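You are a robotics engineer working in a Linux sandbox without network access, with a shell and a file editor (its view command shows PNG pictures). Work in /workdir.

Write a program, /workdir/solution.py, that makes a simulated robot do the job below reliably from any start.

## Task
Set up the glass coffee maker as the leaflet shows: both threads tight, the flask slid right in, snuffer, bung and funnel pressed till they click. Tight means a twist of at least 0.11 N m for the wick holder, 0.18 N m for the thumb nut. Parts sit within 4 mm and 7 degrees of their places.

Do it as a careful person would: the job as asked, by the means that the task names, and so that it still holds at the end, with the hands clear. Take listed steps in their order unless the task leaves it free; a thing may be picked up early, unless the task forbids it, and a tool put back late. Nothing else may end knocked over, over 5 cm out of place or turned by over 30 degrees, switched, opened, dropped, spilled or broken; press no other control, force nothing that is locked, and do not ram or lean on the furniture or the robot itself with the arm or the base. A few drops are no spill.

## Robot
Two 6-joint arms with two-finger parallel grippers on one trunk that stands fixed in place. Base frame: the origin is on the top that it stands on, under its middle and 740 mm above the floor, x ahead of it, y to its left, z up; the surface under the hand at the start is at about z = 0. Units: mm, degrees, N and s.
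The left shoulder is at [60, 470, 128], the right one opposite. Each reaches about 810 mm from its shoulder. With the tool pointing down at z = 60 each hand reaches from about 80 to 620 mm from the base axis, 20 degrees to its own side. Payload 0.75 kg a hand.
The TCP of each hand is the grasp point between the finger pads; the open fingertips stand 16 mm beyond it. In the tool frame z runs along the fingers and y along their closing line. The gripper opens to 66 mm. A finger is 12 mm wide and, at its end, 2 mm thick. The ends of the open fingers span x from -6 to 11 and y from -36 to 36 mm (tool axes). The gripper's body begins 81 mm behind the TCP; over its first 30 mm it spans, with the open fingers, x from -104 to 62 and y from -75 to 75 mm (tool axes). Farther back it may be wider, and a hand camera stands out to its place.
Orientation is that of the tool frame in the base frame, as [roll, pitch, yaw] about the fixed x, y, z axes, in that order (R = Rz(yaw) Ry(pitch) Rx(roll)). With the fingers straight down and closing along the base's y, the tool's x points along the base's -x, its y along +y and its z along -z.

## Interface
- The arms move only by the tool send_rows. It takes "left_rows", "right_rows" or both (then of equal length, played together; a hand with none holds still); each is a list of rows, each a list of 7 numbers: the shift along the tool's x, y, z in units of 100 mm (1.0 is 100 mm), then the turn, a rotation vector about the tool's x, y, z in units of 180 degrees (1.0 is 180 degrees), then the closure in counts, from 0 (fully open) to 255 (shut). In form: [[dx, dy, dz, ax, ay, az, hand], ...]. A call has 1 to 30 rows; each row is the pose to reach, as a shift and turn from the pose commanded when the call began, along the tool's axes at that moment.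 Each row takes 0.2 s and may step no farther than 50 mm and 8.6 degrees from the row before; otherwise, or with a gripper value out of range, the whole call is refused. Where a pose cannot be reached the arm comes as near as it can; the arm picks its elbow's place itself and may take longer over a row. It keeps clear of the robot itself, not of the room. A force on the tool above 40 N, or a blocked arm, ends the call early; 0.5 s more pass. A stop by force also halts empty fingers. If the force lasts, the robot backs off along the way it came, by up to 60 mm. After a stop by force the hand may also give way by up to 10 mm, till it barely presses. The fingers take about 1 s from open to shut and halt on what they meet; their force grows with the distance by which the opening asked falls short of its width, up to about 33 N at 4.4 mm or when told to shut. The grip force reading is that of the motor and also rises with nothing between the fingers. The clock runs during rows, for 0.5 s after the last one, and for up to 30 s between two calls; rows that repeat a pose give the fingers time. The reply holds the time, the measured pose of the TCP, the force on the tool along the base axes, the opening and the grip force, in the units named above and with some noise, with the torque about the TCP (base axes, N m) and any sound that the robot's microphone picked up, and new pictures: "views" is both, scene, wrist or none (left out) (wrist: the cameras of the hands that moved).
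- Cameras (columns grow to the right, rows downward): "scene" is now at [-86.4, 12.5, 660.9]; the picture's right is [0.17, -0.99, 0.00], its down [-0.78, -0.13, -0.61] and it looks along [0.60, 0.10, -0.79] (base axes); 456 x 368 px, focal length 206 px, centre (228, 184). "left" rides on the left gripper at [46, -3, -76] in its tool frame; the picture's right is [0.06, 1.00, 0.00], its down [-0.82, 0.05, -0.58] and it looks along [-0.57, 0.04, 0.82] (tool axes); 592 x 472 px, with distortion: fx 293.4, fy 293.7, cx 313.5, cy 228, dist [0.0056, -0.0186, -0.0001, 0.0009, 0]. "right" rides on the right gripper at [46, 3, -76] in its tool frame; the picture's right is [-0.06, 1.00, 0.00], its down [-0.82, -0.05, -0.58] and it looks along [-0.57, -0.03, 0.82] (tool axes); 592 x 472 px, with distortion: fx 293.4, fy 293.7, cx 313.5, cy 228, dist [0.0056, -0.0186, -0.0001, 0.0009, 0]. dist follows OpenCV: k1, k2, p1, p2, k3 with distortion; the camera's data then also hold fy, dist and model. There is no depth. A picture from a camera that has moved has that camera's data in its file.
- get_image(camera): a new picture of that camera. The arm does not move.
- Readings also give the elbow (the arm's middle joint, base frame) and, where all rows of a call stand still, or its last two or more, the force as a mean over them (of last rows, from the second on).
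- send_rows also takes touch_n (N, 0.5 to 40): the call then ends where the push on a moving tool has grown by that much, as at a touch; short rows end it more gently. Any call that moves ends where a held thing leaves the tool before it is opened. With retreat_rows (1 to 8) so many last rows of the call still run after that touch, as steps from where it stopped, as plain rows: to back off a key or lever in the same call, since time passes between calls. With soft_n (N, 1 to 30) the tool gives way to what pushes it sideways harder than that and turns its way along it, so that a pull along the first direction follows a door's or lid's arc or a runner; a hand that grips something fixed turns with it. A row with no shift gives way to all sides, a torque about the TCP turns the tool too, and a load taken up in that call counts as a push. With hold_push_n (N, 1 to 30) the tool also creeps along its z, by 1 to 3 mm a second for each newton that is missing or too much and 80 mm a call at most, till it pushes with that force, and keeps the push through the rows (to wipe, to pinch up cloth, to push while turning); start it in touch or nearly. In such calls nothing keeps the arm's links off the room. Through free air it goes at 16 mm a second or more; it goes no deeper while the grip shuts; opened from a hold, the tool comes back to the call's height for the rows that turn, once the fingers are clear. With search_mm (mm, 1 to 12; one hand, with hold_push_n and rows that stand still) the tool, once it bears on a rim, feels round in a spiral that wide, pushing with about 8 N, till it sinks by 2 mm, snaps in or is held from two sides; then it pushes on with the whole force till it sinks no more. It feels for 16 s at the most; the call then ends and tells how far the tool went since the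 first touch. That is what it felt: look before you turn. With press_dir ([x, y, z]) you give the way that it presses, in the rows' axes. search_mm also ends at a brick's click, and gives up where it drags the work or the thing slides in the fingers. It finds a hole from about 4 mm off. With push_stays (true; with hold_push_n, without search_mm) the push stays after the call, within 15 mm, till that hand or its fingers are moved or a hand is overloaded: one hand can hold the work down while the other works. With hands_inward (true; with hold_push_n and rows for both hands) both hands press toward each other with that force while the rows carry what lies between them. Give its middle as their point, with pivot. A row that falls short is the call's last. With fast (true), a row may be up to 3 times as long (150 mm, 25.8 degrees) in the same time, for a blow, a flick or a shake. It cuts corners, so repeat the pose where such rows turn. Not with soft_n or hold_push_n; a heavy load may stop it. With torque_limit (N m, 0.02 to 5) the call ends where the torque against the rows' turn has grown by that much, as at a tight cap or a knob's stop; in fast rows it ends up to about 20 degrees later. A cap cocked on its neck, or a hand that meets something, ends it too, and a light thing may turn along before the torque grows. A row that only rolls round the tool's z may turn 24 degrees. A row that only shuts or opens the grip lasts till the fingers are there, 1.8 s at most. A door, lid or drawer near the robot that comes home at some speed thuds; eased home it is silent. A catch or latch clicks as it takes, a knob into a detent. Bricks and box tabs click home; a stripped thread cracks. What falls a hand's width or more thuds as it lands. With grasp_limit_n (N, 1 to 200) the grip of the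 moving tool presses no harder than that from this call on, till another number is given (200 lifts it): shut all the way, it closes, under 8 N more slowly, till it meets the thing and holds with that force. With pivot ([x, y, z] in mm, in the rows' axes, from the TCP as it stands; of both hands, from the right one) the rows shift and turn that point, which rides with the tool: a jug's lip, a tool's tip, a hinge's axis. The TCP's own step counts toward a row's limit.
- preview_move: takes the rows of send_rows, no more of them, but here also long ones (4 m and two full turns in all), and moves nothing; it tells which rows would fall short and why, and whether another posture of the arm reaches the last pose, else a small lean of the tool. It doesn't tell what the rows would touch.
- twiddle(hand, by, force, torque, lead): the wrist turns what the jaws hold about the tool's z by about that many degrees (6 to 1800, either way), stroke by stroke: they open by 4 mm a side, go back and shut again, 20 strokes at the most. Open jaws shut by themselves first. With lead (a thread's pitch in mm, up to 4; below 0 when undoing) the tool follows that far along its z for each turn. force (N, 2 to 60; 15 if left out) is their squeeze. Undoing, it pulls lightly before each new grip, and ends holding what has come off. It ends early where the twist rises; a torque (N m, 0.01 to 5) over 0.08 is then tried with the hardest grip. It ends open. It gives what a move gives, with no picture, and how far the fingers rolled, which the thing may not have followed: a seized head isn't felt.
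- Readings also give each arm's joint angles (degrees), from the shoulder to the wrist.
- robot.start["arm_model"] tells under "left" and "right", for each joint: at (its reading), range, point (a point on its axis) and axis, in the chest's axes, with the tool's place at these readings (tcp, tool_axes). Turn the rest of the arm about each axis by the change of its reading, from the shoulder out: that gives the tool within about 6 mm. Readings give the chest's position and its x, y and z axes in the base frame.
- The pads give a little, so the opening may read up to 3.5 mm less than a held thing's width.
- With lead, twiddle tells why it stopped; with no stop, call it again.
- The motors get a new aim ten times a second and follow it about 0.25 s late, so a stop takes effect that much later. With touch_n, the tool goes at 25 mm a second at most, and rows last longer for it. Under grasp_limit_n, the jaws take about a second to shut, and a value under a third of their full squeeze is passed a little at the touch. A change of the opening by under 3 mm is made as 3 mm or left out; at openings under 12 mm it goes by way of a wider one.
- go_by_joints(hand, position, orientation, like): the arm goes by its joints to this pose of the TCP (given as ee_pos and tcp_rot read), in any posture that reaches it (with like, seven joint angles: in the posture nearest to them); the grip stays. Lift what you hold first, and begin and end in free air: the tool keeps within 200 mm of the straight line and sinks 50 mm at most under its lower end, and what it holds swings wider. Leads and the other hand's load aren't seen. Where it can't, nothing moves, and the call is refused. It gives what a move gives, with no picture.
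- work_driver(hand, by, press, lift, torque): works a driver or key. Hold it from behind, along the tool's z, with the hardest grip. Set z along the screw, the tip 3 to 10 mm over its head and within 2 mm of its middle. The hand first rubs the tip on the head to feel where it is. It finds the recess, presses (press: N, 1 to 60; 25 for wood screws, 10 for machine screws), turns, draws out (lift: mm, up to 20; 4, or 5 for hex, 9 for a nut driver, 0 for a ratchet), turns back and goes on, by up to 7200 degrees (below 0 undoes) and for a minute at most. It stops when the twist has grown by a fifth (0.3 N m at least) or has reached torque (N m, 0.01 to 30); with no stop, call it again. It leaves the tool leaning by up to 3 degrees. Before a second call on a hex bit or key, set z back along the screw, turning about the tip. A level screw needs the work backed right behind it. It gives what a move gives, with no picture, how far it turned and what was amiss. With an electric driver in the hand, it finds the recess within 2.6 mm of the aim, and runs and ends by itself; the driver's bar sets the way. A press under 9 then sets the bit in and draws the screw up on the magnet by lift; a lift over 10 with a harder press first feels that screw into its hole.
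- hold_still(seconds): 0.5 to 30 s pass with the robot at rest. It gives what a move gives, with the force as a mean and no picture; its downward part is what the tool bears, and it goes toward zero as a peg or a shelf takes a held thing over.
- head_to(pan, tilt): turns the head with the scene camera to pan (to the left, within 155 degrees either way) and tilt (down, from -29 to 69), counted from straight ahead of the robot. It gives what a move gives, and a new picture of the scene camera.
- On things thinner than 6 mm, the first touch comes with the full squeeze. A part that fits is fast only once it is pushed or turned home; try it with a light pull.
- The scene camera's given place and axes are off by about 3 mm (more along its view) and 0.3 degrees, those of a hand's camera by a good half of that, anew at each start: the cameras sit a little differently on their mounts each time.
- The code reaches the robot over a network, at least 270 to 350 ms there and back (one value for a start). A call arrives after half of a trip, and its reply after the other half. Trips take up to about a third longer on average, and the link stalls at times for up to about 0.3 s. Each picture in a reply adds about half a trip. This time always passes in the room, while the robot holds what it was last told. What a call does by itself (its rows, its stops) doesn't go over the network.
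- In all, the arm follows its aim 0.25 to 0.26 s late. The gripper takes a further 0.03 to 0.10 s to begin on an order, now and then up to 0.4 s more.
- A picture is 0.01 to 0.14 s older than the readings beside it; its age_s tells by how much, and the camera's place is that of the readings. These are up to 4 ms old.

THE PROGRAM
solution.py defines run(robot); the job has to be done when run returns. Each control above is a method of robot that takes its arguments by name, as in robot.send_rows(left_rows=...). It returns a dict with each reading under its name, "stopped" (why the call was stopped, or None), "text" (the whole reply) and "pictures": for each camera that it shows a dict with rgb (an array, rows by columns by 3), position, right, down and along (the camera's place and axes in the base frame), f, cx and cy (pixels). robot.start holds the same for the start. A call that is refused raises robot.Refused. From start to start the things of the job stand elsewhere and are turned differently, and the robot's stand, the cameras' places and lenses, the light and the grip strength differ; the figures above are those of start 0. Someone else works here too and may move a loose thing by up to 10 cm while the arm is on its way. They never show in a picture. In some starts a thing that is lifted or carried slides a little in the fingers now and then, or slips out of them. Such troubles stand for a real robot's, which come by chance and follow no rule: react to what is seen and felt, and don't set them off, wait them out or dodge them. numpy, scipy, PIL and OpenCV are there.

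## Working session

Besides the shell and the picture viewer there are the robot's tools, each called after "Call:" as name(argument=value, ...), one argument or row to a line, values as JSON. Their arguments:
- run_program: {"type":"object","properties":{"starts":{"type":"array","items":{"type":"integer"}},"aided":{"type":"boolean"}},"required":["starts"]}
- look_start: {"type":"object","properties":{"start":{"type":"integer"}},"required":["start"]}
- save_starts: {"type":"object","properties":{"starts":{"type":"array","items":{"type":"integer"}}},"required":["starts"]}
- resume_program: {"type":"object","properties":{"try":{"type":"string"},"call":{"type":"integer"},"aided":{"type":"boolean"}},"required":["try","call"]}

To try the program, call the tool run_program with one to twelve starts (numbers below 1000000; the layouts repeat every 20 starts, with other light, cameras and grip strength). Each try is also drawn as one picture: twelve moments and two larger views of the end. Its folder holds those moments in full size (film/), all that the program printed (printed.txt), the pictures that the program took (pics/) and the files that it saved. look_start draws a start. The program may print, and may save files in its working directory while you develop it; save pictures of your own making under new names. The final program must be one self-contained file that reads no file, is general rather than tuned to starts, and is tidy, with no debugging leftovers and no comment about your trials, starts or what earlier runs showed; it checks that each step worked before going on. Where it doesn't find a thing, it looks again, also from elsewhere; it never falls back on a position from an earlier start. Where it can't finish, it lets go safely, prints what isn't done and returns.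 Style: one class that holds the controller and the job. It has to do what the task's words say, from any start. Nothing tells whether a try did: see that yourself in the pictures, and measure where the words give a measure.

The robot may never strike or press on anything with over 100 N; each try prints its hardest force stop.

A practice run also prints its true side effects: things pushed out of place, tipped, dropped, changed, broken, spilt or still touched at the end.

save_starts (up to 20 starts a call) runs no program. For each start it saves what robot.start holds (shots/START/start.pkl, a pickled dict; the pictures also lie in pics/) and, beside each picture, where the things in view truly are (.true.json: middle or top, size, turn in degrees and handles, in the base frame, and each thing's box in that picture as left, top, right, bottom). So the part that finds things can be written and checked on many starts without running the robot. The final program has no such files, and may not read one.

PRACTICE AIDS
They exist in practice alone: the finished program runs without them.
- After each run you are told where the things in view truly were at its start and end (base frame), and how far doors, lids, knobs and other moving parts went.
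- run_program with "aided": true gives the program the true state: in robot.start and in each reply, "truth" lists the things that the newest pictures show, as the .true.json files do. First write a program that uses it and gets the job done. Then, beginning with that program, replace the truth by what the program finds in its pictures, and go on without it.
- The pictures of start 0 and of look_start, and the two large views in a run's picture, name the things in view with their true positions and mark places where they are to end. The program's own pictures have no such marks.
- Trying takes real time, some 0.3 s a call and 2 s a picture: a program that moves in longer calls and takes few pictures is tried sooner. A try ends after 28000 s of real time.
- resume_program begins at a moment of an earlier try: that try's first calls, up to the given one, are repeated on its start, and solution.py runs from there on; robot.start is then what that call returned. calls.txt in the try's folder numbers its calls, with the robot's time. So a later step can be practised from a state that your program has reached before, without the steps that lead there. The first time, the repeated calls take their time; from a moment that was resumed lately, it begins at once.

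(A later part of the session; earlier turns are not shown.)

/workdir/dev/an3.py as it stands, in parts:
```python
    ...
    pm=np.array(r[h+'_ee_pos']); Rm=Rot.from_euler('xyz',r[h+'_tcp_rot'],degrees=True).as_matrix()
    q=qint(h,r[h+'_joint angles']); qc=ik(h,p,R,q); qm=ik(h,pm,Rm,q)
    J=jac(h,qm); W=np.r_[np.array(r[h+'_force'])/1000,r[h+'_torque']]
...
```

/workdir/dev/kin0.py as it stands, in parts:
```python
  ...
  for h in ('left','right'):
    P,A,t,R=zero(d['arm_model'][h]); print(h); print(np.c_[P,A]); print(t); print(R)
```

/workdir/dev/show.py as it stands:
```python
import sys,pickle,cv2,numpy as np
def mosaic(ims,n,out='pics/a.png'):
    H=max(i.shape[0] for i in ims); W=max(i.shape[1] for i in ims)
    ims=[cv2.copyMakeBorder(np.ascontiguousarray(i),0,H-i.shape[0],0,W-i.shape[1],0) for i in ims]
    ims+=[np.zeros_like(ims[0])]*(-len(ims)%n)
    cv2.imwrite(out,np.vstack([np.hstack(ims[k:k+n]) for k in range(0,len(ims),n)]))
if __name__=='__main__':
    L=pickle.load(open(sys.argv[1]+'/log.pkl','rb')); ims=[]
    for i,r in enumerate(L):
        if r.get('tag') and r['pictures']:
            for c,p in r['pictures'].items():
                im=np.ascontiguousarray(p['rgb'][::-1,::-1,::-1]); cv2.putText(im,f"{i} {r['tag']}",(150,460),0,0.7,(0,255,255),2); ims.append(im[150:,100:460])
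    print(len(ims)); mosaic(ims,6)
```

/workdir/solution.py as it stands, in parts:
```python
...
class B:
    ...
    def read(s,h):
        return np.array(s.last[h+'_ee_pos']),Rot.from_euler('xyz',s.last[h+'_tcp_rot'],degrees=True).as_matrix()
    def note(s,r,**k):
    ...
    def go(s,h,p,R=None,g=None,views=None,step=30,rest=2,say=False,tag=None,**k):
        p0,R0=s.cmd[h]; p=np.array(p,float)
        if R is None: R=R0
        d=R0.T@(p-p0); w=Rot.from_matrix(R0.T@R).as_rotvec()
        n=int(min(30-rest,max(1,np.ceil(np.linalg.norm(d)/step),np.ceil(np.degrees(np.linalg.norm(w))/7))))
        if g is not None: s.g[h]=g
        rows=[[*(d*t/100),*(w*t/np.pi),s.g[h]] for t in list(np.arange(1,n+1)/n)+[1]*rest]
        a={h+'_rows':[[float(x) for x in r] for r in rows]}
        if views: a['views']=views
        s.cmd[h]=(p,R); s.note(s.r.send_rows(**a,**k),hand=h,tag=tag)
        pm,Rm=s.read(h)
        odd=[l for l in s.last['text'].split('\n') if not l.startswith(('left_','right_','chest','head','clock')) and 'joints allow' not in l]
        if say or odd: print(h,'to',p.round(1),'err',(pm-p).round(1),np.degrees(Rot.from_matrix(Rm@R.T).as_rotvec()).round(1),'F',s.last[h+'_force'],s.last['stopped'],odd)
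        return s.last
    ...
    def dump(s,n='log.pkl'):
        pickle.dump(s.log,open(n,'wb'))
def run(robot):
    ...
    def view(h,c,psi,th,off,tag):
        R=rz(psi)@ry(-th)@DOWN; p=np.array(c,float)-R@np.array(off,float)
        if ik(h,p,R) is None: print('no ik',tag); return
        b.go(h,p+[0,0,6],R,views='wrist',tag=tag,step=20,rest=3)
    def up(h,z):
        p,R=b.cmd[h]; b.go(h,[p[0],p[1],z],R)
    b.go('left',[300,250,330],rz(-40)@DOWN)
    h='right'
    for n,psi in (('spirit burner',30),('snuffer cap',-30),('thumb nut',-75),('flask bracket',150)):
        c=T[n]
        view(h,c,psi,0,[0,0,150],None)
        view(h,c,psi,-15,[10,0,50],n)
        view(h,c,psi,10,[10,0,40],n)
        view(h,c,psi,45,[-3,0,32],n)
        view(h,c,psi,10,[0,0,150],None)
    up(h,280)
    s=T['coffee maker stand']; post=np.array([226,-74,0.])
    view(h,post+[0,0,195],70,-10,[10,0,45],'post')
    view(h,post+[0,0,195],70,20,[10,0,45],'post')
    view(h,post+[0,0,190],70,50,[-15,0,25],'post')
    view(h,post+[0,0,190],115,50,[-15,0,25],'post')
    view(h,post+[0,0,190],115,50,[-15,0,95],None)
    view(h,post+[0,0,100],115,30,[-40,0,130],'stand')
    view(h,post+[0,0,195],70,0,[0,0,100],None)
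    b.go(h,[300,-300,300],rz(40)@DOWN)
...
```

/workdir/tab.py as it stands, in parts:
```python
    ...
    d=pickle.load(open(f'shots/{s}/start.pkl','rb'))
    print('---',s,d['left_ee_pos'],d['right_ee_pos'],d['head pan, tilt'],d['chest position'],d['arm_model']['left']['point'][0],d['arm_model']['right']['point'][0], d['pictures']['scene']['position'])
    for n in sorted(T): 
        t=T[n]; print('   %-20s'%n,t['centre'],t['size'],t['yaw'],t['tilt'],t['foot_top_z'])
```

```bash
cd /workdir; cat > dev/mot0.py <<'E'
import numpy as np, cv2, pickle
from scipy.spatial.transform import Rotation

HANDS = ("left", "right")
UPPER_ARM = np.array([59.55, 0.0, 300.0])
FOREARM, HAND_LENGTH = 300.0, 199.8
JOINT_LOW = np.array([-175.0, -104, 2, -175, -105, -175])
JOINT_HIGH = np.array([175.0, 70, 178, 175, 126, 175])
FRICTION = np.array([0.42, 0.53, 0.55, 0.05, 0.1, 0.35])
UP = np.array([0.0, 0, 1])

def turn(axis, degrees):
    a = np.radians(np.asarray(degrees, float))
    i, j = (axis + 1) % 3, (axis + 2) % 3
    m = np.zeros(a.shape + (3, 3))
    m[..., axis, axis] = 1
    m[..., i, i] = m[..., j, j] = np.cos(a)
    m[..., j, i] = np.sin(a)
    m[..., i, j] = -np.sin(a)
    return m

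def wrap(a): return (np.asarray(a) + 180) % 360 - 180

def axes_of(pose):
    pose = np.asarray(pose, float)
    return turn(2, pose[..., 3]) @ turn(0, pose[..., 4]) @ turn(1, 180 - pose[..., 5])

def pose_of(p, R):
    heading, bank, pitch = Rotation.from_matrix(R).as_euler("ZXY", degrees=True)
    return np.array([*p, heading, bank, wrap(180 - pitch)])

def forward(shoulder, q):
    base = turn(2, q[0]); upper = base @ turn(1, q[1]); fore = upper @ turn(1, q[2])
    R = fore @ turn(2, q[3]) @ turn(1, q[4]) @ turn(2, q[5])
    return shoulder + upper @ UPPER_ARM + fore[:, 2] * FOREARM + R[:, 2] * HAND_LENGTH, R

def inverse(shoulder, p, R):
    w = p - R[..., 2] * HAND_LENGTH - shoulder
    r = np.hypot(w[..., 0], w[..., 1])
    upper = np.linalg.norm(UPPER_ARM)
    offset = np.arctan2(UPPER_ARM[0], UPPER_ARM[2])
    c = (r ** 2 + w[..., 2] ** 2 - upper ** 2 - FOREARM ** 2) / (2 * upper * FOREARM)
    bend = np.arccos(np.clip(c, -1, 1))
    q0 = np.degrees(np.arctan2(w[..., 1], w[..., 0]))
    q1 = np.degrees(np.arctan2(r, w[..., 2]) - np.arctan2(FOREARM * np.sin(bend), upper + FOREARM * np.cos(bend)) - offset)
    q2 = np.degrees(bend + offset)
    m = np.swapaxes(turn(2, q0) @ turn(1, q1 + q2), -1, -2) @ R
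    q3 = np.degrees(np.arctan2(m[..., 1, 2], m[..., 0, 2]))
    q4 = np.degrees(np.arccos(np.clip(m[..., 2, 2], -1, 1)))
    q5 = np.degrees(np.arctan2(m[..., 2, 1], -m[..., 2, 0]))
    return np.stack([q0, q1, q2, q3, q4, q5], -1)

def follow(q, start):
    """Continue the wrist's posture from start along a run of joint solutions."""
    q = np.vstack([start, q])
    flip = np.cumsum(np.r_[0, np.abs(wrap(np.diff(q[:, 3]))) > 90]) % 2 == 1
    q[flip, 3] += 180; q[flip, 4] *= -1; q[flip, 5] += 180
    return (start + np.cumsum(wrap(np.diff(q, axis=0)), axis=0))

def hand_balls(gap):
    b = []
    for s in (-1, 1):
        y = gap / 2
        b += [(2, s*(y+2), 11, 6), (2, s*(y+4), -2, 8), (1, s*(y+6), -18, 11)]
        for x in (-1, 1):
            b += [(8*x, s*(y+9), -38, 12), (10*x, s*(y+12), -62, 14)]
            b += [(8*x, s*yy, z, 15) for yy in (20, 42, 63) for z in (-96,)]
        b += [(-72, s*8, -120, 19), (-92, s*8, -104, 20), (-102, s*8, -122, 19)]
    b += [(48, 0, -80, 15), (28, 0, -88, 13), (0, 0, -100, 22), (-45, 0, -125, 20), (0, 0, -130, 36), (0, 0, -165, 34), (0, 0, -200, 38)]
    return np.array(b, float)

class Job:
    def __init__(self, robot):
        self.robot = robot; self.last = robot.start
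        chest = np.array(robot.start["chest position"])
        self.shoulder = {h: np.round(chest + robot.start["arm_model"][h]["point"][1]) for h in HANDS}
        self.closure = {h: 0 for h in HANDS}
        self.gap = {h: 66.0 for h in HANDS}
        self.slack = {h: np.zeros(6) for h in HANDS}
        self.aim = {h: forward(self.shoulder[h], self.joints(h) - self.sag(self.joints(h))) for h in HANDS}
        self.posts = np.zeros((0, 5)); self.blocks = []
        self.rng = np.random.default_rng(0)
        self.log = []

    def joints(self, h):
        q = np.array(self.last[h + "_joint angles"])[[0, 1, 3, 4, 5, 6]] * ([-1, 1, 1, -1, 1, -1] if h == "left" else 1)
        p, R = self.reading(h)
        fine = follow(inverse(self.shoulder[h], p, R)[None], q)[0]
        return np.where(np.abs(fine - q) < 0.08, fine, q)

    def reading(self, h):
        return np.array(self.last[h + "_ee_pos"]), Rotation.from_euler("xyz", self.last[h + "_tcp_rot"], degrees=True).as_matrix()

    def sag(self, q):
        return np.array([0, .67, .6, 0, 0, 0])

    def balls(self, h, poses, q):
        R = axes_of(poses); b = hand_balls(self.gap[h])
        hand = poses[:, None, :3] + b[:, :3] @ np.swapaxes(R, 1, 2)
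        s = self.shoulder[h]
        elbow = s + turn(2, q[:, 0]) @ turn(1, q[:, 1]) @ UPPER_ARM
        knee = s + (turn(2, q[:, 0]) @ turn(1, q[:, 1]))[..., 2] * 300
        wrist = poses[:, :3] - R[..., 2] * HAND_LENGTH
        t = np.linspace(0.1, 1, 10)[None, :, None]
        fore = wrist[:, None] + t * (elbow - wrist)[:, None]
        upper = s + t * (knee - s)[:, None]
        return np.concatenate([hand, fore, upper], 1), np.r_[b[:, 3], [36]*5, [30]*4, 42, [45], [30]*8, 42]

    def clearance(self, h, poses, q):
        c, r = self.balls(h, poses, q)
        n = len(r) - 20
        d = c[..., 2] - r + 8
        d[:, :n][:, r[:n] < 12] += 10
        def post(c, P):
            e = np.hypot(c[..., None, 0] - P[:, 0], c[..., None, 1] - P[:, 1]) - P[:, 2]
            v = np.maximum(P[:, 3] - c[..., None, 2], c[..., None, 2] - P[:, 4])
            return (np.hypot(np.maximum(e, 0), np.maximum(v, 0)) + np.minimum(np.maximum(e, v), 0)).min(-1)
        mast = [(0, 0, 45, 0, 90)] + [(-z * 0.14, 0, 30, z, z + 100) for z in range(0, 700, 100)]
        d = np.minimum(d, post(c, np.vstack([self.posts, mast])) - r)
        for N, o in self.blocks:
            d = np.minimum(d, (c @ N.T - o).max(-1) - r)
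        bases = np.array([(*s[:2], rr, 0, z) for s in self.shoulder.values() for rr, z in ((105, 20), (72, 100), (60, 165))])
        d[:, :n] = np.minimum(d[:, :n], post(c[:, :n], bases) - r[:n])
        own = np.linalg.norm(c[:, :n, None] - c[:, None, -10:], axis=-1) - r[-10:]
        d[:, :n] = np.minimum(d[:, :n], own.min(-1) - r[:n])
        o = HANDS[h == "left"]
        oc, orad = self.balls(o, pose_of(*self.reading(o))[None], self.joints(o)[None])
        from scipy.spatial.distance import cdist
        d = np.minimum(d, (cdist(c.reshape(-1, 3), oc[0]) - orad).min(-1).reshape(d.shape) - r - 5)
        return d.min(1)

    @staticmethod
    def room(q):
        low = JOINT_LOW + [0, 0, 16, 0, 0, 0]
        return np.minimum(q - low, JOINT_HIGH - q).min(-1)

    def usable(self, h, pose, margin=8):
        q = inverse(self.shoulder[h], pose[None, :3], axes_of(pose[None]))
        return self.room(q)[0] > 6 and self.clearance(h, pose[None], q)[0] > margin

    @staticmethod
    def sample(way, mm=15, deg=5):
        out = [way[:1]]
        for a, b in zip(way, way[1:]):
            n = int(max(np.linalg.norm(b[:3] - a[:3]) / mm, np.linalg.norm(b[3:] - a[3:]) / deg)) + 1
            out.append(a + (b - a) * (np.arange(1, n + 1) / n)[:, None])
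        return np.vstack(out)

    def passable(self, h, way, q0, margin):
        poses = self.sample(way)
        q = follow(inverse(self.shoulder[h], poses[:, :3], axes_of(poses)), q0)
        if np.abs(np.diff(q, axis=0)).max() > 20 or self.room(q).min() < min(3, self.room(q[0]) - 0.5):
            return False
        if q[-1, 4] < 0 and abs(q[-1, 3]) > 90: return False
        d = self.clearance(h, poses, q)
        need = np.minimum(margin, np.minimum(d[0] - 1 + 0.2 * np.linalg.norm(poses[:, :3] - poses[0, :3], axis=1),
                                             d[-1] - 1 + 0.2 * np.linalg.norm(poses[:, :3] - poses[-1, :3], axis=1)))
        return bool((d >= need).all())

    def plan(self, h, goal, margin=20):
        start, q0 = pose_of(*self.reading(h)), self.joints(h)
        goal = np.array(goal, float)
        for batch in range(12):
            ways = []
            for k in range(150):
                end = goal.copy()
                end[3] = start[3] + wrap(goal[3] - start[3])
                if k % 3 == 2: end[3] -= 360 * np.sign(end[3] - start[3])
                a, b, m = start.copy(), end.copy(), (start + end) / 2
                if batch or k > 2:
                    size = self.rng.uniform(0.2, 1)
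                    for e in (a, b):
                        e[2] += self.rng.uniform(0, 250) * size
                        e[:3] -= axes_of(e)[:, 2] * self.rng.uniform(0, 60)
                    m = (a + b) / 2 + self.rng.normal(size=6) * [90, 90, 70, 30, 0, 20] * size * min(2, batch / 2 + .2)
                ways.append(np.array([start, a, m, b, end]))
            ways.sort(key=lambda w: np.linalg.norm(np.diff(w, axis=0) * [1, 1, 1, 2, 2, 2], axis=1).sum())
            for way in ways:
                if self.passable(h, way, q0, margin): return way
        return None

    def call(self, name, **kw):
        self.last = getattr(self.robot, name)(**kw)
        d = dict(self.last); d['aim'] = dict(self.aim); d['call'] = name; self.log.append(d)
        return self.last

    def rows(self, h, frames, **kw):
        p0, R0 = self.aim[h]
        rows = [[*map(float, R0.T @ (p - p0) / 100), *map(float, Rotation.from_matrix(R0.T @ R).as_rotvec() / np.pi), self.closure[h]] for p, R in frames]
        self.aim[h] = frames[-1]
        r = self.call("send_rows", **{h + "_rows": rows}, **kw)
        self.log[-1]['hand'] = h
        if r["stopped"] or "out of reach" in r["text"]:
            print(h, 'irregular', r["stopped"], [l for l in r['text'].split('\n') if 'reach' in l])
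            self.aim[h] = forward(self.shoulder[h], self.joints(h) - self.sag(self.joints(h)))
            self.log[-1]['odd'] = True
            return False
        return True

    def travel(self, h, goal, views=None):
        way = self.plan(h, goal)
        if way is None: print('no way', h, goal); return False
        poses = self.sample(way, 30, 6)
        q = follow(inverse(self.shoulder[h], poses[:, :3], axes_of(poses)), self.joints(h))
        frames = [forward(self.shoulder[h], x - self.sag(x)) for x in q[1:]]
        frames += frames[-1:] * 2
        while frames:
            part, frames = frames[:26], frames[26:]
            if not self.rows(h, part, **({"views": views} if views and not frames else {})): return False
        return True

    def obstacles_from_truth(self, truth):
        P = []; self.blocks = []
        for t in truth:
            x, y, _ = t['centre']; R = turn(2, t['yaw']); c = np.array([x, y, 0.])
            def box(lo, hi, extra=()):
                N = np.vstack([np.eye(3), -np.eye(3)] + [e[0] for e in extra]); o = np.r_[hi, -np.array(lo), [e[1] for e in extra]]
                N = N @ R.T; self.blocks.append((N, o + N @ c))
            if t['name'] == 'coffee maker stand':
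                P += [(*(c + R[:, 0] * 15)[:2], 62, 0, 14), (*(c - R[:, 0] * 62)[:2], 12, 0, 207)]
            elif t['name'] == 'leaflet': box([-210, -97, 0], [210, 97, 265], [([0, -.89, .45], 88)])
            elif t['name'] == 'funnel holder': box([-75, -40, 0], [75, 40, 20]); box([-65, -35, 0], [10, 40, 130]); box([25, -25, 0], [75, 25, 65])
            elif t['name'] == 'flask bracket': box([-58, -28, 0], [58, 28, 20])
            else: P.append((x, y, t['size'][0] / 2, *t['foot_top_z']))
        self.posts = np.array(P)
E
cat dev/mot0.py > solution.py; cat >> solution.py <<'E'
def run(robot):
    j=Job(robot); j.log.append(dict(robot.start))
    T={t['name']:t for t in robot.start['truth']}
    j.obstacles_from_truth(T.values())
    C={n:np.array(t['centre']) for n,t in T.items()}
    rng=np.random.default_rng(1)
    u=turn(2,T['coffee maker stand']['yaw'])[:,0]
    ring=C['coffee maker stand']*[1,1,0]+15*u; post=ring-77*u
    def view(h,c,th,off,tag,dpsi=0):
        s=j.shoulder[h]; base=np.degrees(np.arctan2(c[1]-s[1],c[0]-s[0]))+dpsi
        for d in (0,15,-15,30,-30,45,-45,60,-60,80,-80,100,-100):
            v=np.array([0,0,0,base+d,0,th]); v[:3]=c-axes_of(v)@np.array(off,float)
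            if j.usable(h,v,10) and j.travel(h,v,'wrist'):
                j.log[-1]['tag']=tag; return
        print('none',tag,th,off)
    def park(h):
        j.travel(h,[300,(380 if h=='left' else -380),300,0,0,0])
    park('left')
    h='right'
    view(h,C['thumb nut'],10,[10,0,50],'nut'); view(h,C['thumb nut'],40,[0,0,45],'nut',60)
    view(h,C['flask bracket'],-10,[10,0,70],'bracket'); view(h,C['flask bracket'],30,[10,0,70],'bracket',-60);view(h,C['flask bracket'],45,[0,0,60],'bracket',-60);view(h,C['flask bracket'],45,[0,0,60],'bracket',30)
    view(h,post+[0,0,190],-10,[10,0,55],'post');view(h,post+[0,0,190],20,[10,0,55],'post');view(h,post+[0,0,185],55,[-10,0,45],'post');view(h,post+[0,0,185],55,[-10,0,45],'post',45)
    view(h,ring,20,[10,0,100],'stand',60);view(h,ring,40,[10,0,100],'stand',60)
    view(h,C['wick holder'],40,[0,0,40],'wick');view(h,C['wick holder'],30,[5,0,50],'wick')
    for k in range(22):
        c=[ring+[0,0,50],ring+[0,0,100],C['spirit burner'],C['flask bracket'],C['wick holder']][k%5]
        view(h,c,rng.uniform(-10,50),[-10,0,rng.uniform(120,260)],None,rng.uniform(-100,100))
    park('right'); h='left'
    view(h,C['rubber bung'],10,[10,0,50],'bung');view(h,C['rubber bung'],45,[0,0,50],'bung',-40)
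    view(h,C['coffee flask']+[0,0,55],0,[10,0,55],'flask');view(h,C['coffee flask']+[0,0,10],50,[-20,0,95],'flask',-60);view(h,C['coffee flask']+[0,0,50],55,[-15,0,60],'flask',-60)
    view(h,C['funnel lid'],5,[10,0,65],'lid');view(h,C['funnel lid'],45,[0,0,65],'lid',60)
    view(h,C['glass funnel']+[0,0,100],0,[10,0,70],'funnel');view(h,C['glass funnel']+[0,0,50],55,[-25,0,110],'funnel',-90);view(h,C['glass funnel']+[0,0,-50],45,[-25,0,130],'funnel',-90)
    view(h,C['filter rod']+[0,0,25],50,[-10,0,70],'rod',-90);view(h,C['filter rod']+[0,0,25],20,[0,0,90],'rod',-60)
    for k in range(22):
        c=[ring+[0,0,50],ring+[0,0,100],C['rubber bung'],C['coffee flask'],C['wick holder']][k%5]
        view(h,c,rng.uniform(-10,50),[-10,0,rng.uniform(120,260)],None,rng.uniform(-100,100))
    pickle.dump(j.log,open('log.pkl','wb'))
E
```

```text
(no output)
```

Call:
run_program(
  starts=[1],
  aided=true,
)

```text
start 1: the program ran to its end; ended at 361 s after 98 calls; force stops 0; side effects: none; picture: runs/006_start1/film.png
truly, at the start (base frame, mm): coffee maker stand middle [221.0, -12.0, 104.0], turned 94.0 degrees; spirit burner middle [297.0, -221.0, 18.0], turned 106.0 degrees; flask bracket middle [101.0, -177.0, 10.0], turned 104.0 degrees; coffee flask middle [233.0, 204.0, 63.0], turned 69.0 degrees; filter rod middle [100.0, 288.0, 75.0], turned 57.0 degrees; funnel lid middle [243.0, 323.0, 17.0], turned 119.0 degrees; wick holder middle [354.0, 8.0, 14.0], turned 67.0 degrees; snuffer cap middle [257.0, -321.0, 9.0], turned 61.0 degrees; thumb nut middle [168.0, -379.0, 12.0], turned 70.0 degrees; rubber bung middle [351.0, 95.0, 12.0], turned 110.0 degrees; glass funnel middle [56.0, 221.0, 127.0], turned 57.0 degrees; funnel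 holder middle [70.0, 248.0, 65.0], turned 57.0 degrees
truly, at the end (base frame, mm): coffee maker stand middle [221.0, -12.0, 104.0], turned 94.0 degrees; spirit burner middle [297.0, -221.0, 18.0], turned 106.0 degrees; flask bracket middle [101.0, -177.0, 10.0], turned 104.0 degrees; coffee flask middle [233.0, 204.0, 63.0], turned 69.0 degrees; filter rod middle [100.0, 288.0, 75.0], turned 57.0 degrees; funnel lid middle [243.0, 323.0, 17.0], turned 119.0 degrees; wick holder middle [354.0, 8.0, 14.0], turned 67.0 degrees; snuffer cap middle [257.0, -321.0, 9.0], turned 61.0 degrees; thumb nut middle [240.0, -375.0, 12.0], turned 58.0 degrees; rubber bung middle [351.0, 95.0, 12.0], turned 110.0 degrees; glass funnel middle [56.0, 221.0, 127.0], turned 57.0 degrees; funnel holder middle [70.0, 248.0, 65.0], turned 57.0 degrees; leaflet middle [-205.0, 25.0, 133.0], turned 96.0 degrees
e commanded pose is now the measured one []
right irregular stopped in row 3 (right hand): the arm was blocked (upper arm on something outside); the commanded pose is now the measured one []
right irregular stopped in row 3 (right hand): the arm was blocked (upper arm on something outside); the commanded pose is now the measured one []
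right irregular stopped in row 3 (right hand): the arm was blocked (upper arm on something outside); the commanded pose is now the measured one []
right irregular stopped in row 3 (right hand): the arm was blocked (upper arm on something outside); the commanded pose is now the measured one []
right irregular stopped in row 3 (right hand): the arm was blocked (upper arm on something outside); the commanded pose is now the measured one []
right irregular stopped in row 3 (right hand): the arm was blocked (upper arm on something outside); the commanded pose is now the measured one []
right irregular stopped in row 3 (right hand): the arm was blocked (upper arm on something outside); the commanded pose is now the measured one []
right irregular stopped in row 3 (right hand): the arm was blocked (upper arm on something outside); the commanded pose is now the measured one []
right irregular stopped in row 4 (right hand): the arm was blocked (upper arm on something outside); the commanded pose is now the measured one []
no way right [340.52977974 -13.90056219  44.64177772  58.40587524   0.
  40.        ]
no way right [346.65704896 -16.64066817  44.64177772  73.40587524   0.
  40.        ]
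right irregular stopped in row 7 (right hand): the arm was blocked (upper arm on something outside); the commanded pose is now the measured one []
right irregular stopped in row 4 (right hand): the arm was blocked; the commanded pose is now the measured one []
right irregular stopped in row 4 (right hand): the arm was blocked (upper arm on something outside); the commanded pose is now the measured one []
right irregular stopped in row 3 (right hand): the arm was blocked; the commanded pose is now the measured one []
right irregular stopped in row 5 (right hand): the arm was blocked (upper arm on something outside); the commanded pose is now the measured one []
right irregular stopped in row 3 (right hand): the arm was blocked (upper arm on something outside); the commanded pose is now the measured one []
no way right [226.0370139  -54.79274247 173.62615077  96.01269573   0.
  20.96411513]
none None -1.1246778529026074 [-10, 0, 234.74774067669878]
```

```bash
cd /workdir; cut -c1-200 runs/006_start1/printed.txt | head -12;  cat > dev/an4.py <<'E'
import sys; sys.path.insert(0,'dev')
from mot0 import *
np.set_printoptions(precision=1,suppress=True,linewidth=200)
L=pickle.load(open('runs/006_start1/log.pkl','rb'))
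for i,r in enumerate(L[:45]):
    if 'hand' in r:
        h=r['hand']; print(i,h,r['clock'],r[h+'_joint angles'],r[h+'_ee_pos'],r.get('tag'),'ODD' if r.get('odd') else '', [t['centre'] for t in r['truth'] if t['name']=='thumb nut'])
E
python3 dev/an4.py;python3 dev/show.py runs/006_start1
```

```text
right irregular None ["right hand out of reach, approached as far as the arm can: row 16 (row 16: the arm would meet the robot's body; short by 26.0 mm and 0.0 degrees)"]
right irregular None ["right hand out of reach, approached as far as the arm can: row 2 (row 2: the arm would meet the robot's body; short by 15.0 mm and 4.0 degrees)"]
right irregular None ["right hand out of reach, approached as far as the arm can: row 2 (row 2: the arm would meet the robot's body; short by 10.0 mm and 5.0 degrees)"]
right irregular None ["right hand out of reach, approached as far as the arm can: row 2 (row 2: the arm would meet the robot's body; short by 6.0 mm and 5.0 degrees)"]
none nut 40 [0, 0, 45]
right irregular None ["right hand out of reach, approached as far as the arm can: row 2 (row 2: the arm would meet the robot's body; short by 23.0 mm and 6.0 degrees)"]
right irregular None ["right hand out of reach, approached as far as the arm can: row 2 (row 2: the arm would meet the robot's body; short by 28.0 mm and 6.0 degrees)"]
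right irregular stopped in row 10 (right hand): the arm was blocked (upper arm on something outside); the commanded pose is now the measured one []
right irregular stopped in row 3 (right hand): the arm was blocked (upper arm on something outside); the commanded pose is now the measured one []
right irregular stopped in row 4 (right hand): the arm was blocked (upper arm on something outside); the commanded pose is now the measured one []
right irregular stopped in row 4 (right hand): the arm was blocked (upper arm on something outside); the commanded pose is now the measured one []
right irregular stopped in row 4 (right hand): the arm was blocked (upper arm on something outside); the commanded pose is now the measured one []
1 left 3.5 [20.8, -18.1, 0.0, 94.6, 0.1, 103.2, 21.0] [299.4, 379.3, 302.2] None  [[168.0, -379.0, 12.0]]
2 right 7.6 [32.1, -42.5, 0.0, 156.7, 7.5, 56.6, -41.1] [173.3, -373.2, 70.4] nut  [[240.0, -375.0, 12.0]]
3 right 11.9 [-10.7, -14.9, 0.0, 141.3, 23.9, 85.5, -148.7] [199.5, -414.1, 99.5] None ODD [[240.0, -375.0, 12.0]]
4 right 13.4 [-10.7, -14.9, 0.0, 141.3, 23.9, 85.4, -148.7] [199.3, -414.0, 99.4] None ODD [[240.0, -375.0, 12.0]]
5 right 14.8 [-10.6, -14.9, 0.0, 141.3, 23.9, 85.4, -148.8] [199.1, -413.9, 99.3] None ODD [[240.0, -375.0, 12.0]]
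6 right 16.3 [-10.6, -14.7, 0.0, 141.4, 24.0, 85.5, -148.8] [198.9, -413.8, 98.9] None ODD [[240.0, -375.0, 12.0]]
7 right 17.7 [-10.6, -14.7, 0.0, 141.4, 24.0, 85.5, -149.1] [198.8, -413.7, 99.0] None ODD [[240.0, -375.0, 12.0]]
8 right 19.1 [-10.6, -14.7, 0.0, 141.4, 24.0, 85.5, -149.2] [198.6, -413.6, 98.9] None ODD [[240.0, -375.0, 12.0]]
9 right 23.8 [79.6, 5.3, 0.0, 112.5, 3.4, 70.7, 10.9] [107.8, -150.5, 84.0] bracket  [[240.0, -375.0, 12.0]]
10 right 27.7 [107.3, -8.3, 0.0, 134.1, -35.9, 55.5, 106.9] [71.3, -180.9, 84.0] bracket  [[240.0, -375.0, 12.0]]
11 right 30.3 [120.0, 0.8, 0.0, 137.7, -52.1, 60.6, 133.6] [54.9, -186.4, 58.7] bracket  [[240.0, -375.0, 12.0]]
12 right 33.3 [110.7, -33.4, 0.0, 148.9, -46.6, 47.3, 83.4] [77.0, -213.4, 132.8] None ODD [[240.0, -375.0, 12.0]]
13 right 34.8 [110.7, -33.4, 0.0, 146.1, -44.4, 51.6, 79.0] [80.2, -213.7, 144.5] None ODD [[240.0, -375.0, 12.0]]
14 right 36.5 [110.7, -33.4, 0.0, 146.4, -43.3, 49.7, 71.1] [74.3, -211.9, 141.5] None ODD [[240.0, -375.0, 12.0]]
15 right 38.2 [110.6, -33.4, 0.0, 144.0, -41.3, 55.2, 67.6] [80.6, -217.7, 150.5] None ODD [[240.0, -375.0, 12.0]]
16 right 39.9 [110.6, -33.4, 0.0, 143.3, -40.0, 56.8, 61.7] [81.0, -220.7, 151.5] None ODD [[240.0, -375.0, 12.0]]
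17 right 42.5 [105.8, -22.1, 0.0, 163.4, -89.7, 26.4, 120.9] [80.0, -213.4, 54.4] bracket  [[240.0, -375.0, 12.0]]
18 right 44.3 [107.0, -33.3, 0.0, 157.9, -60.5, 33.2, 88.5] [81.2, -213.7, 101.8] None ODD [[240.0, -375.0, 12.0]]
19 right 45.8 [106.9, -33.3, 0.0, 157.0, -56.5, 35.3, 81.1] [83.7, -217.0, 101.8] None ODD [[240.0, -375.0, 12.0]]
20 right 47.3 [106.9, -33.3, 0.0, 157.0, -53.9, 37.7, 78.0] [88.8, -224.9, 97.6] None ODD [[240.0, -375.0, 12.0]]
21 right 48.7 [107.3, -33.2, 0.0, 155.0, -48.3, 44.7, 72.0] [97.1, -236.1, 99.7] None ODD [[240.0, -375.0, 12.0]]
22 right 50.2 [107.3, -33.3, 0.0, 153.1, -45.5, 49.2, 65.1] [101.6, -241.4, 105.3] None ODD [[240.0, -375.0, 12.0]]
23 right 51.8 [107.3, -33.3, 0.0, 151.8, -42.6, 52.5, 63.3] [103.3, -247.4, 107.8] None ODD [[240.0, -375.0, 12.0]]
24 right 53.4 [107.2, -33.3, 0.0, 150.6, -40.9, 56.5, 61.3] [107.1, -254.5, 111.1] None ODD [[240.0, -375.0, 12.0]]
25 right 54.9 [107.3, -33.3, 0.0, 149.8, -39.2, 60.6, 60.5] [111.3, -264.6, 113.1] None ODD [[240.0, -375.0, 12.0]]
26 right 56.6 [107.2, -33.3, 0.0, 145.0, -37.9, 68.0, 54.6] [115.9, -265.3, 137.1] None ODD [[240.0, -375.0, 12.0]]
27 right 58.3 [105.8, -33.2, 0.0, 141.5, -34.6, 67.8, 43.5] [108.1, -254.7, 149.0] None ODD [[240.0, -375.0, 12.0]]
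28 right 63.6 [60.9, 17.7, 0.0, 65.5, 8.9, 100.2, 75.0] [244.2, -76.0, 234.8] post  [[240.0, -375.0, 12.0]]
29 right 68.4 [68.2, -1.2, 0.0, 91.5, -1.0, 70.2, 0.8] [219.1, -81.4, 240.0] post  [[240.0, -375.0, 12.0]]
30 right 71.5 [67.9, -21.5, 0.0, 133.7, -3.2, 13.4, 2.5] [207.5, -113.7, 199.8] post  [[240.0, -375.0, 12.0]]
31 right 75.5 [39.8, -4.2, 0.0, 115.8, 59.7, 62.7, -99.8] [245.0, -116.3, 204.3] post  [[240.0, -375.0, 12.0]]
32 right 82.1 [61.2, 39.0, 0.0, 59.7, 17.4, 90.2, -115.7] [249.6, -1.0, 90.4] stand  [[240.0, -375.0, 12.0]]
33 right 85.1 [51.2, 40.8, 0.0, 64.0, 35.6, 90.4, -115.4] [275.0, -16.3, 82.7] stand  [[240.0, -375.0, 12.0]]
34 right 98.8 [47.8, 26.5, 0.0, 98.3, 49.0, 32.3, -78.0] [358.1, -21.5, 45.0] wick  [[240.0, -375.0, 12.0]]
35 right 101.8 [58.2, 25.1, 0.0, 95.7, -1.9, 30.7, 1.0] [344.5, -17.5, 45.3] wick  [[240.0, -375.0, 12.0]]
36 right 107.1 [92.0, 27.8, 0.0, 44.6, -22.4, 108.0, 83.9] [115.3, 5.2, 270.1] None  [[240.0, -375.0, 12.0]]
37 right 111.3 [89.3, -18.2, 0.0, 126.4, -41.3, 38.0, 58.8] [146.0, -102.2, 201.5] None  [[240.0, -375.0, 12.0]]
38 right 113.7 [77.2, -33.4, 0.0, 141.5, -27.6, 34.2, 36.9] [176.4, -192.8, 172.7] None ODD [[240.0, -375.0, 12.0]]
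39 right 115.4 [75.6, -33.5, 0.0, 142.1, -22.3, 33.0, 27.7] [173.3, -194.6, 165.9] None ODD [[240.0, -375.0, 12.0]]
40 right 117.0 [75.9, -33.5, 0.0, 143.9, -24.9, 34.9, 30.8] [175.3, -207.8, 152.0] None ODD [[240.0, -375.0, 12.0]]
41 right 118.6 [72.5, -33.7, 0.0, 143.9, -17.3, 32.9, 20.1] [176.9, -207.0, 151.5] None ODD [[240.0, -375.0, 12.0]]
42 right 120.6 [73.0, -33.7, 0.0, 145.0, -28.1, 37.7, 39.8] [194.3, -228.2, 143.6] None ODD [[240.0, -375.0, 12.0]]
43 right 122.1 [73.1, -33.7, 0.0, 144.7, -27.2, 41.8, 36.8] [193.8, -238.9, 139.5] None ODD [[240.0, -375.0, 12.0]]
44 right 125.5 [91.6, -25.3, 0.0, 140.0, -43.4, 65.5, 99.1] [178.6, -248.4, 144.6] None  [[240.0, -375.0, 12.0]]
25
```

View /workdir/pics/a.png

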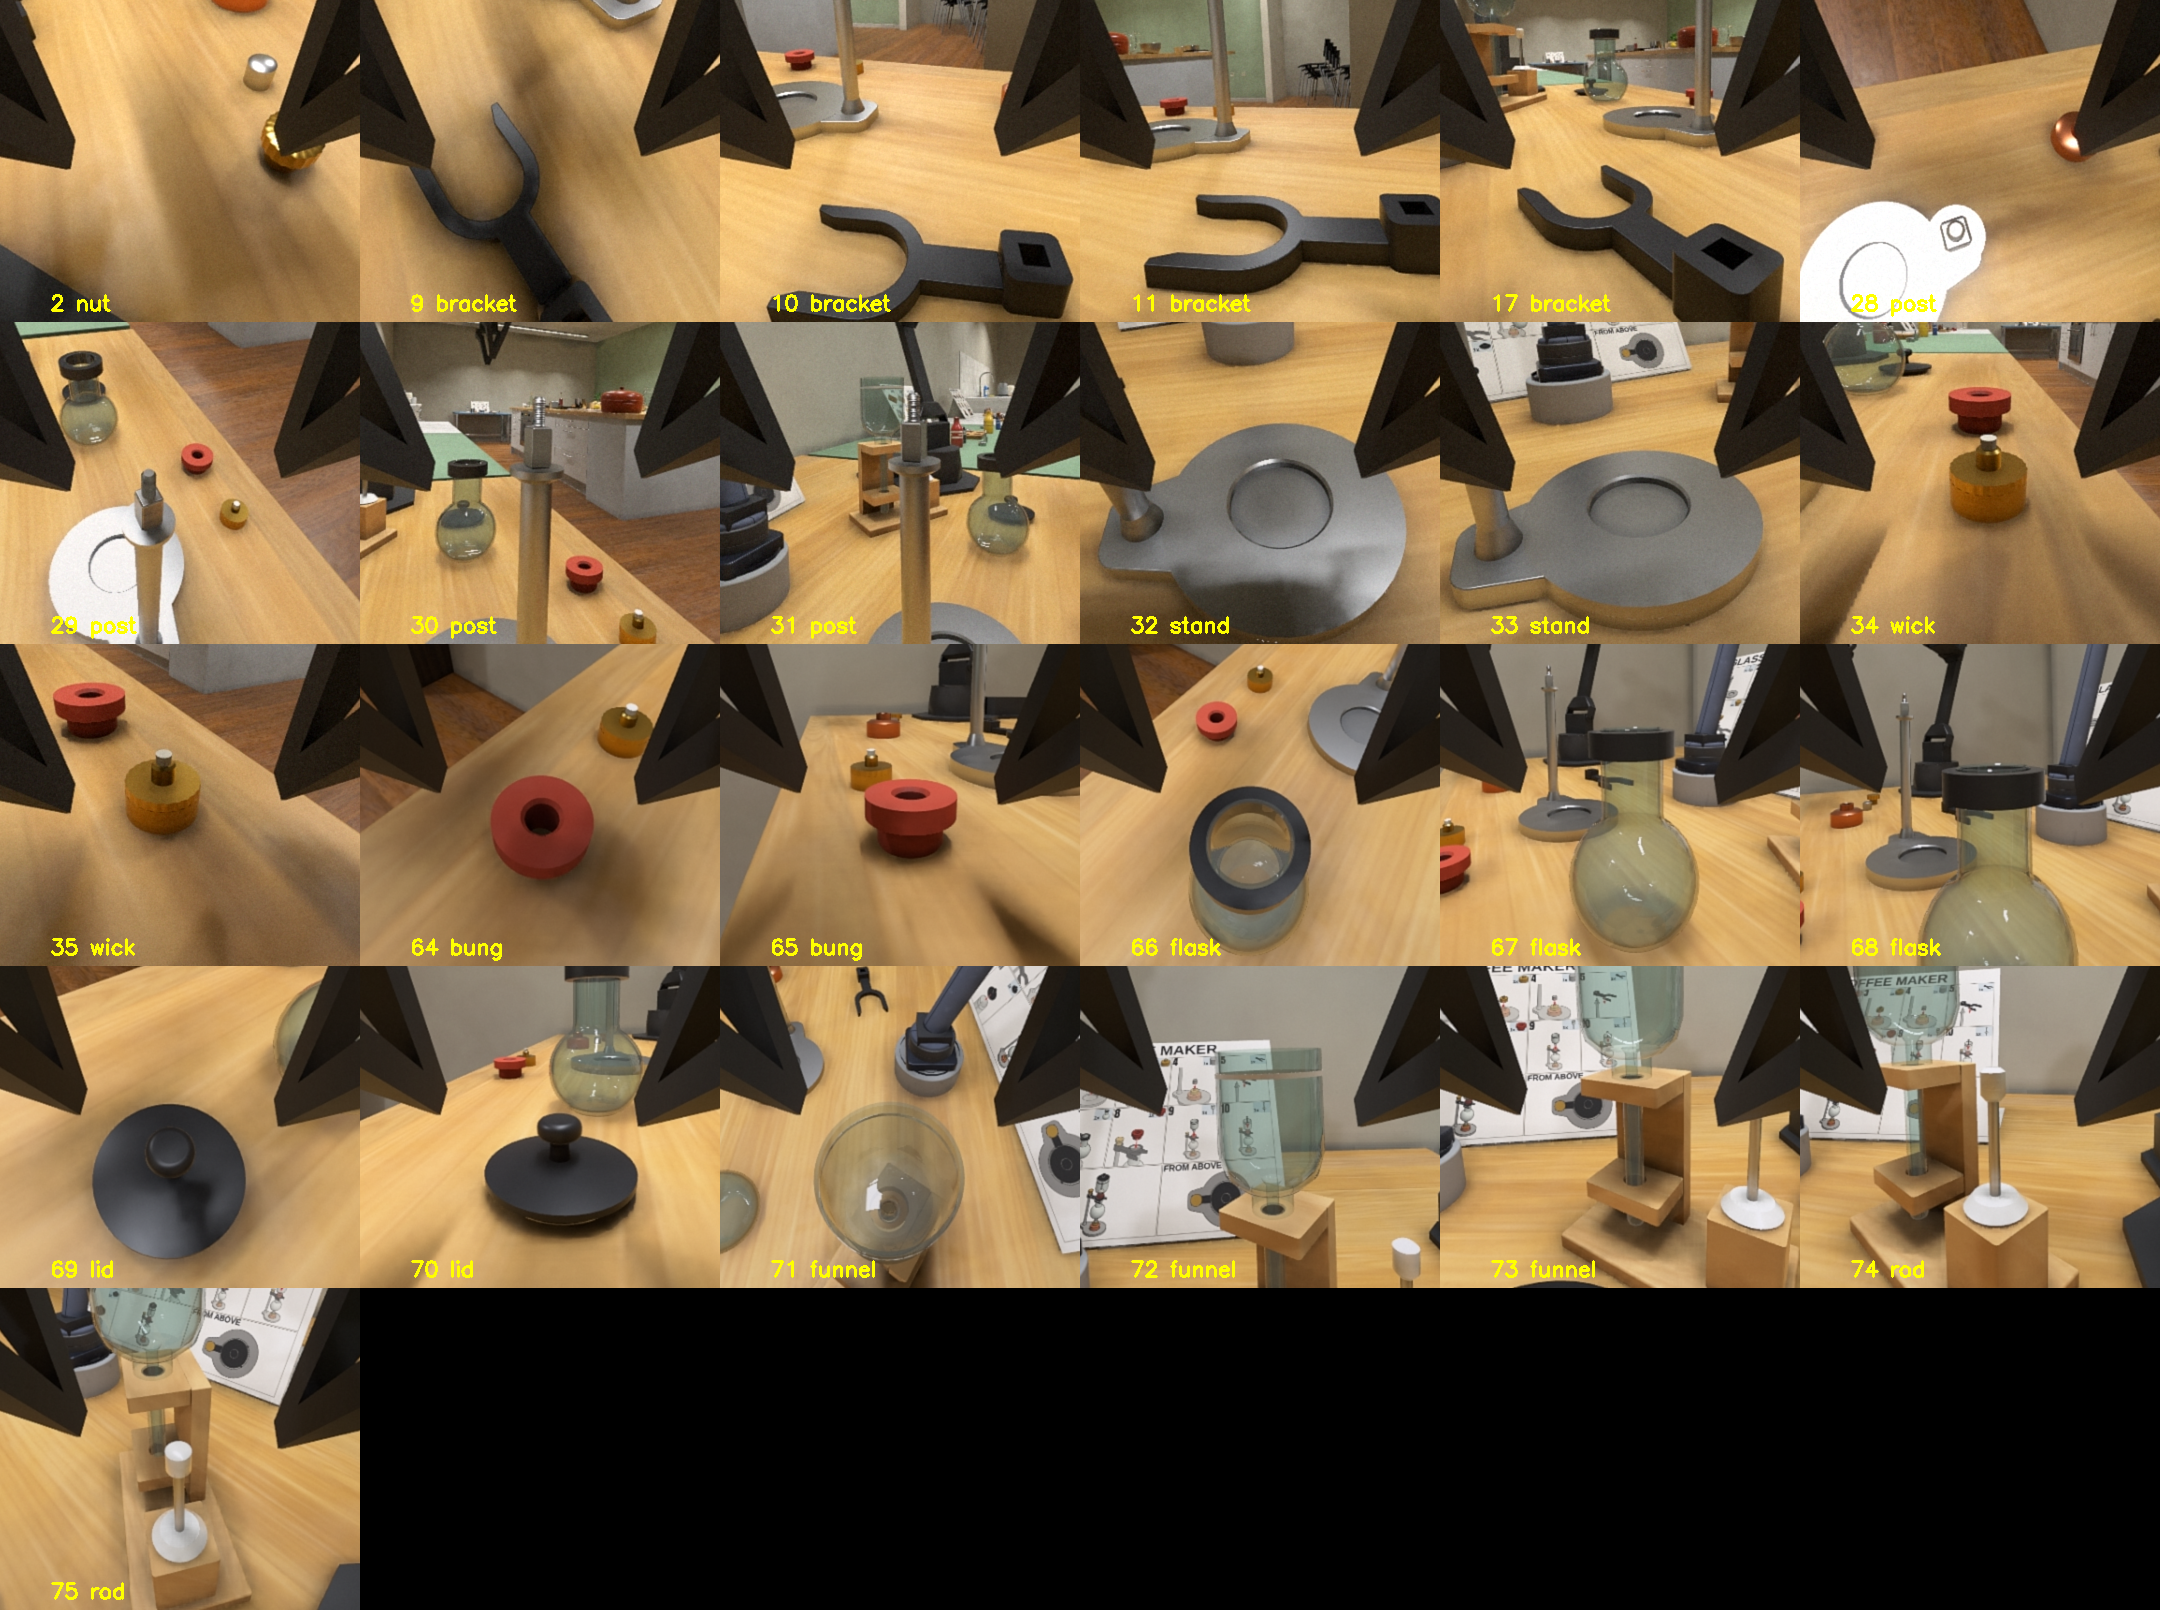

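```bash
cd /workdir
cat > dev/zoom.py <<'E'
import sys,pickle,cv2,numpy as np
sys.path.insert(0,'dev'); from show import mosaic
L=pickle.load(open('runs/006_start1/log.pkl','rb')); L5=pickle.load(open('runs/005_start1/log.pkl','rb'))
def z(L,i,x,y,s,k):
    (c,p),=L[i]['pictures'].items(); im=p['rgb'][::-1,::-1,::-1]
    im=im[max(0,y-s):y+s,max(0,x-s):x+s]; im=(255*(im/255.)**0.7).astype(np.uint8)
    return cv2.resize(im,None,fx=k/(2*s),fy=k/(2*s),interpolation=cv2.INTER_CUBIC)
mosaic([z(L,30,278,275,60,480),z(L,31,290,275,60,480),z(L,34,288,308,55,480),z(L,65,290,325,60,480),z(L,70,300,352,85,480),z(L,74,270,320,120,480),z(L,73,290,300,130,480),z(L,72,290,330,130,480),z(L,67,295,345,125,480),z(L,33,260,370,160,480),z(L,17,290,400,120,480),z(L5,39,385,110,25,480)],4)
E
python3 dev/zoom.py
```

```text
(no output)
```

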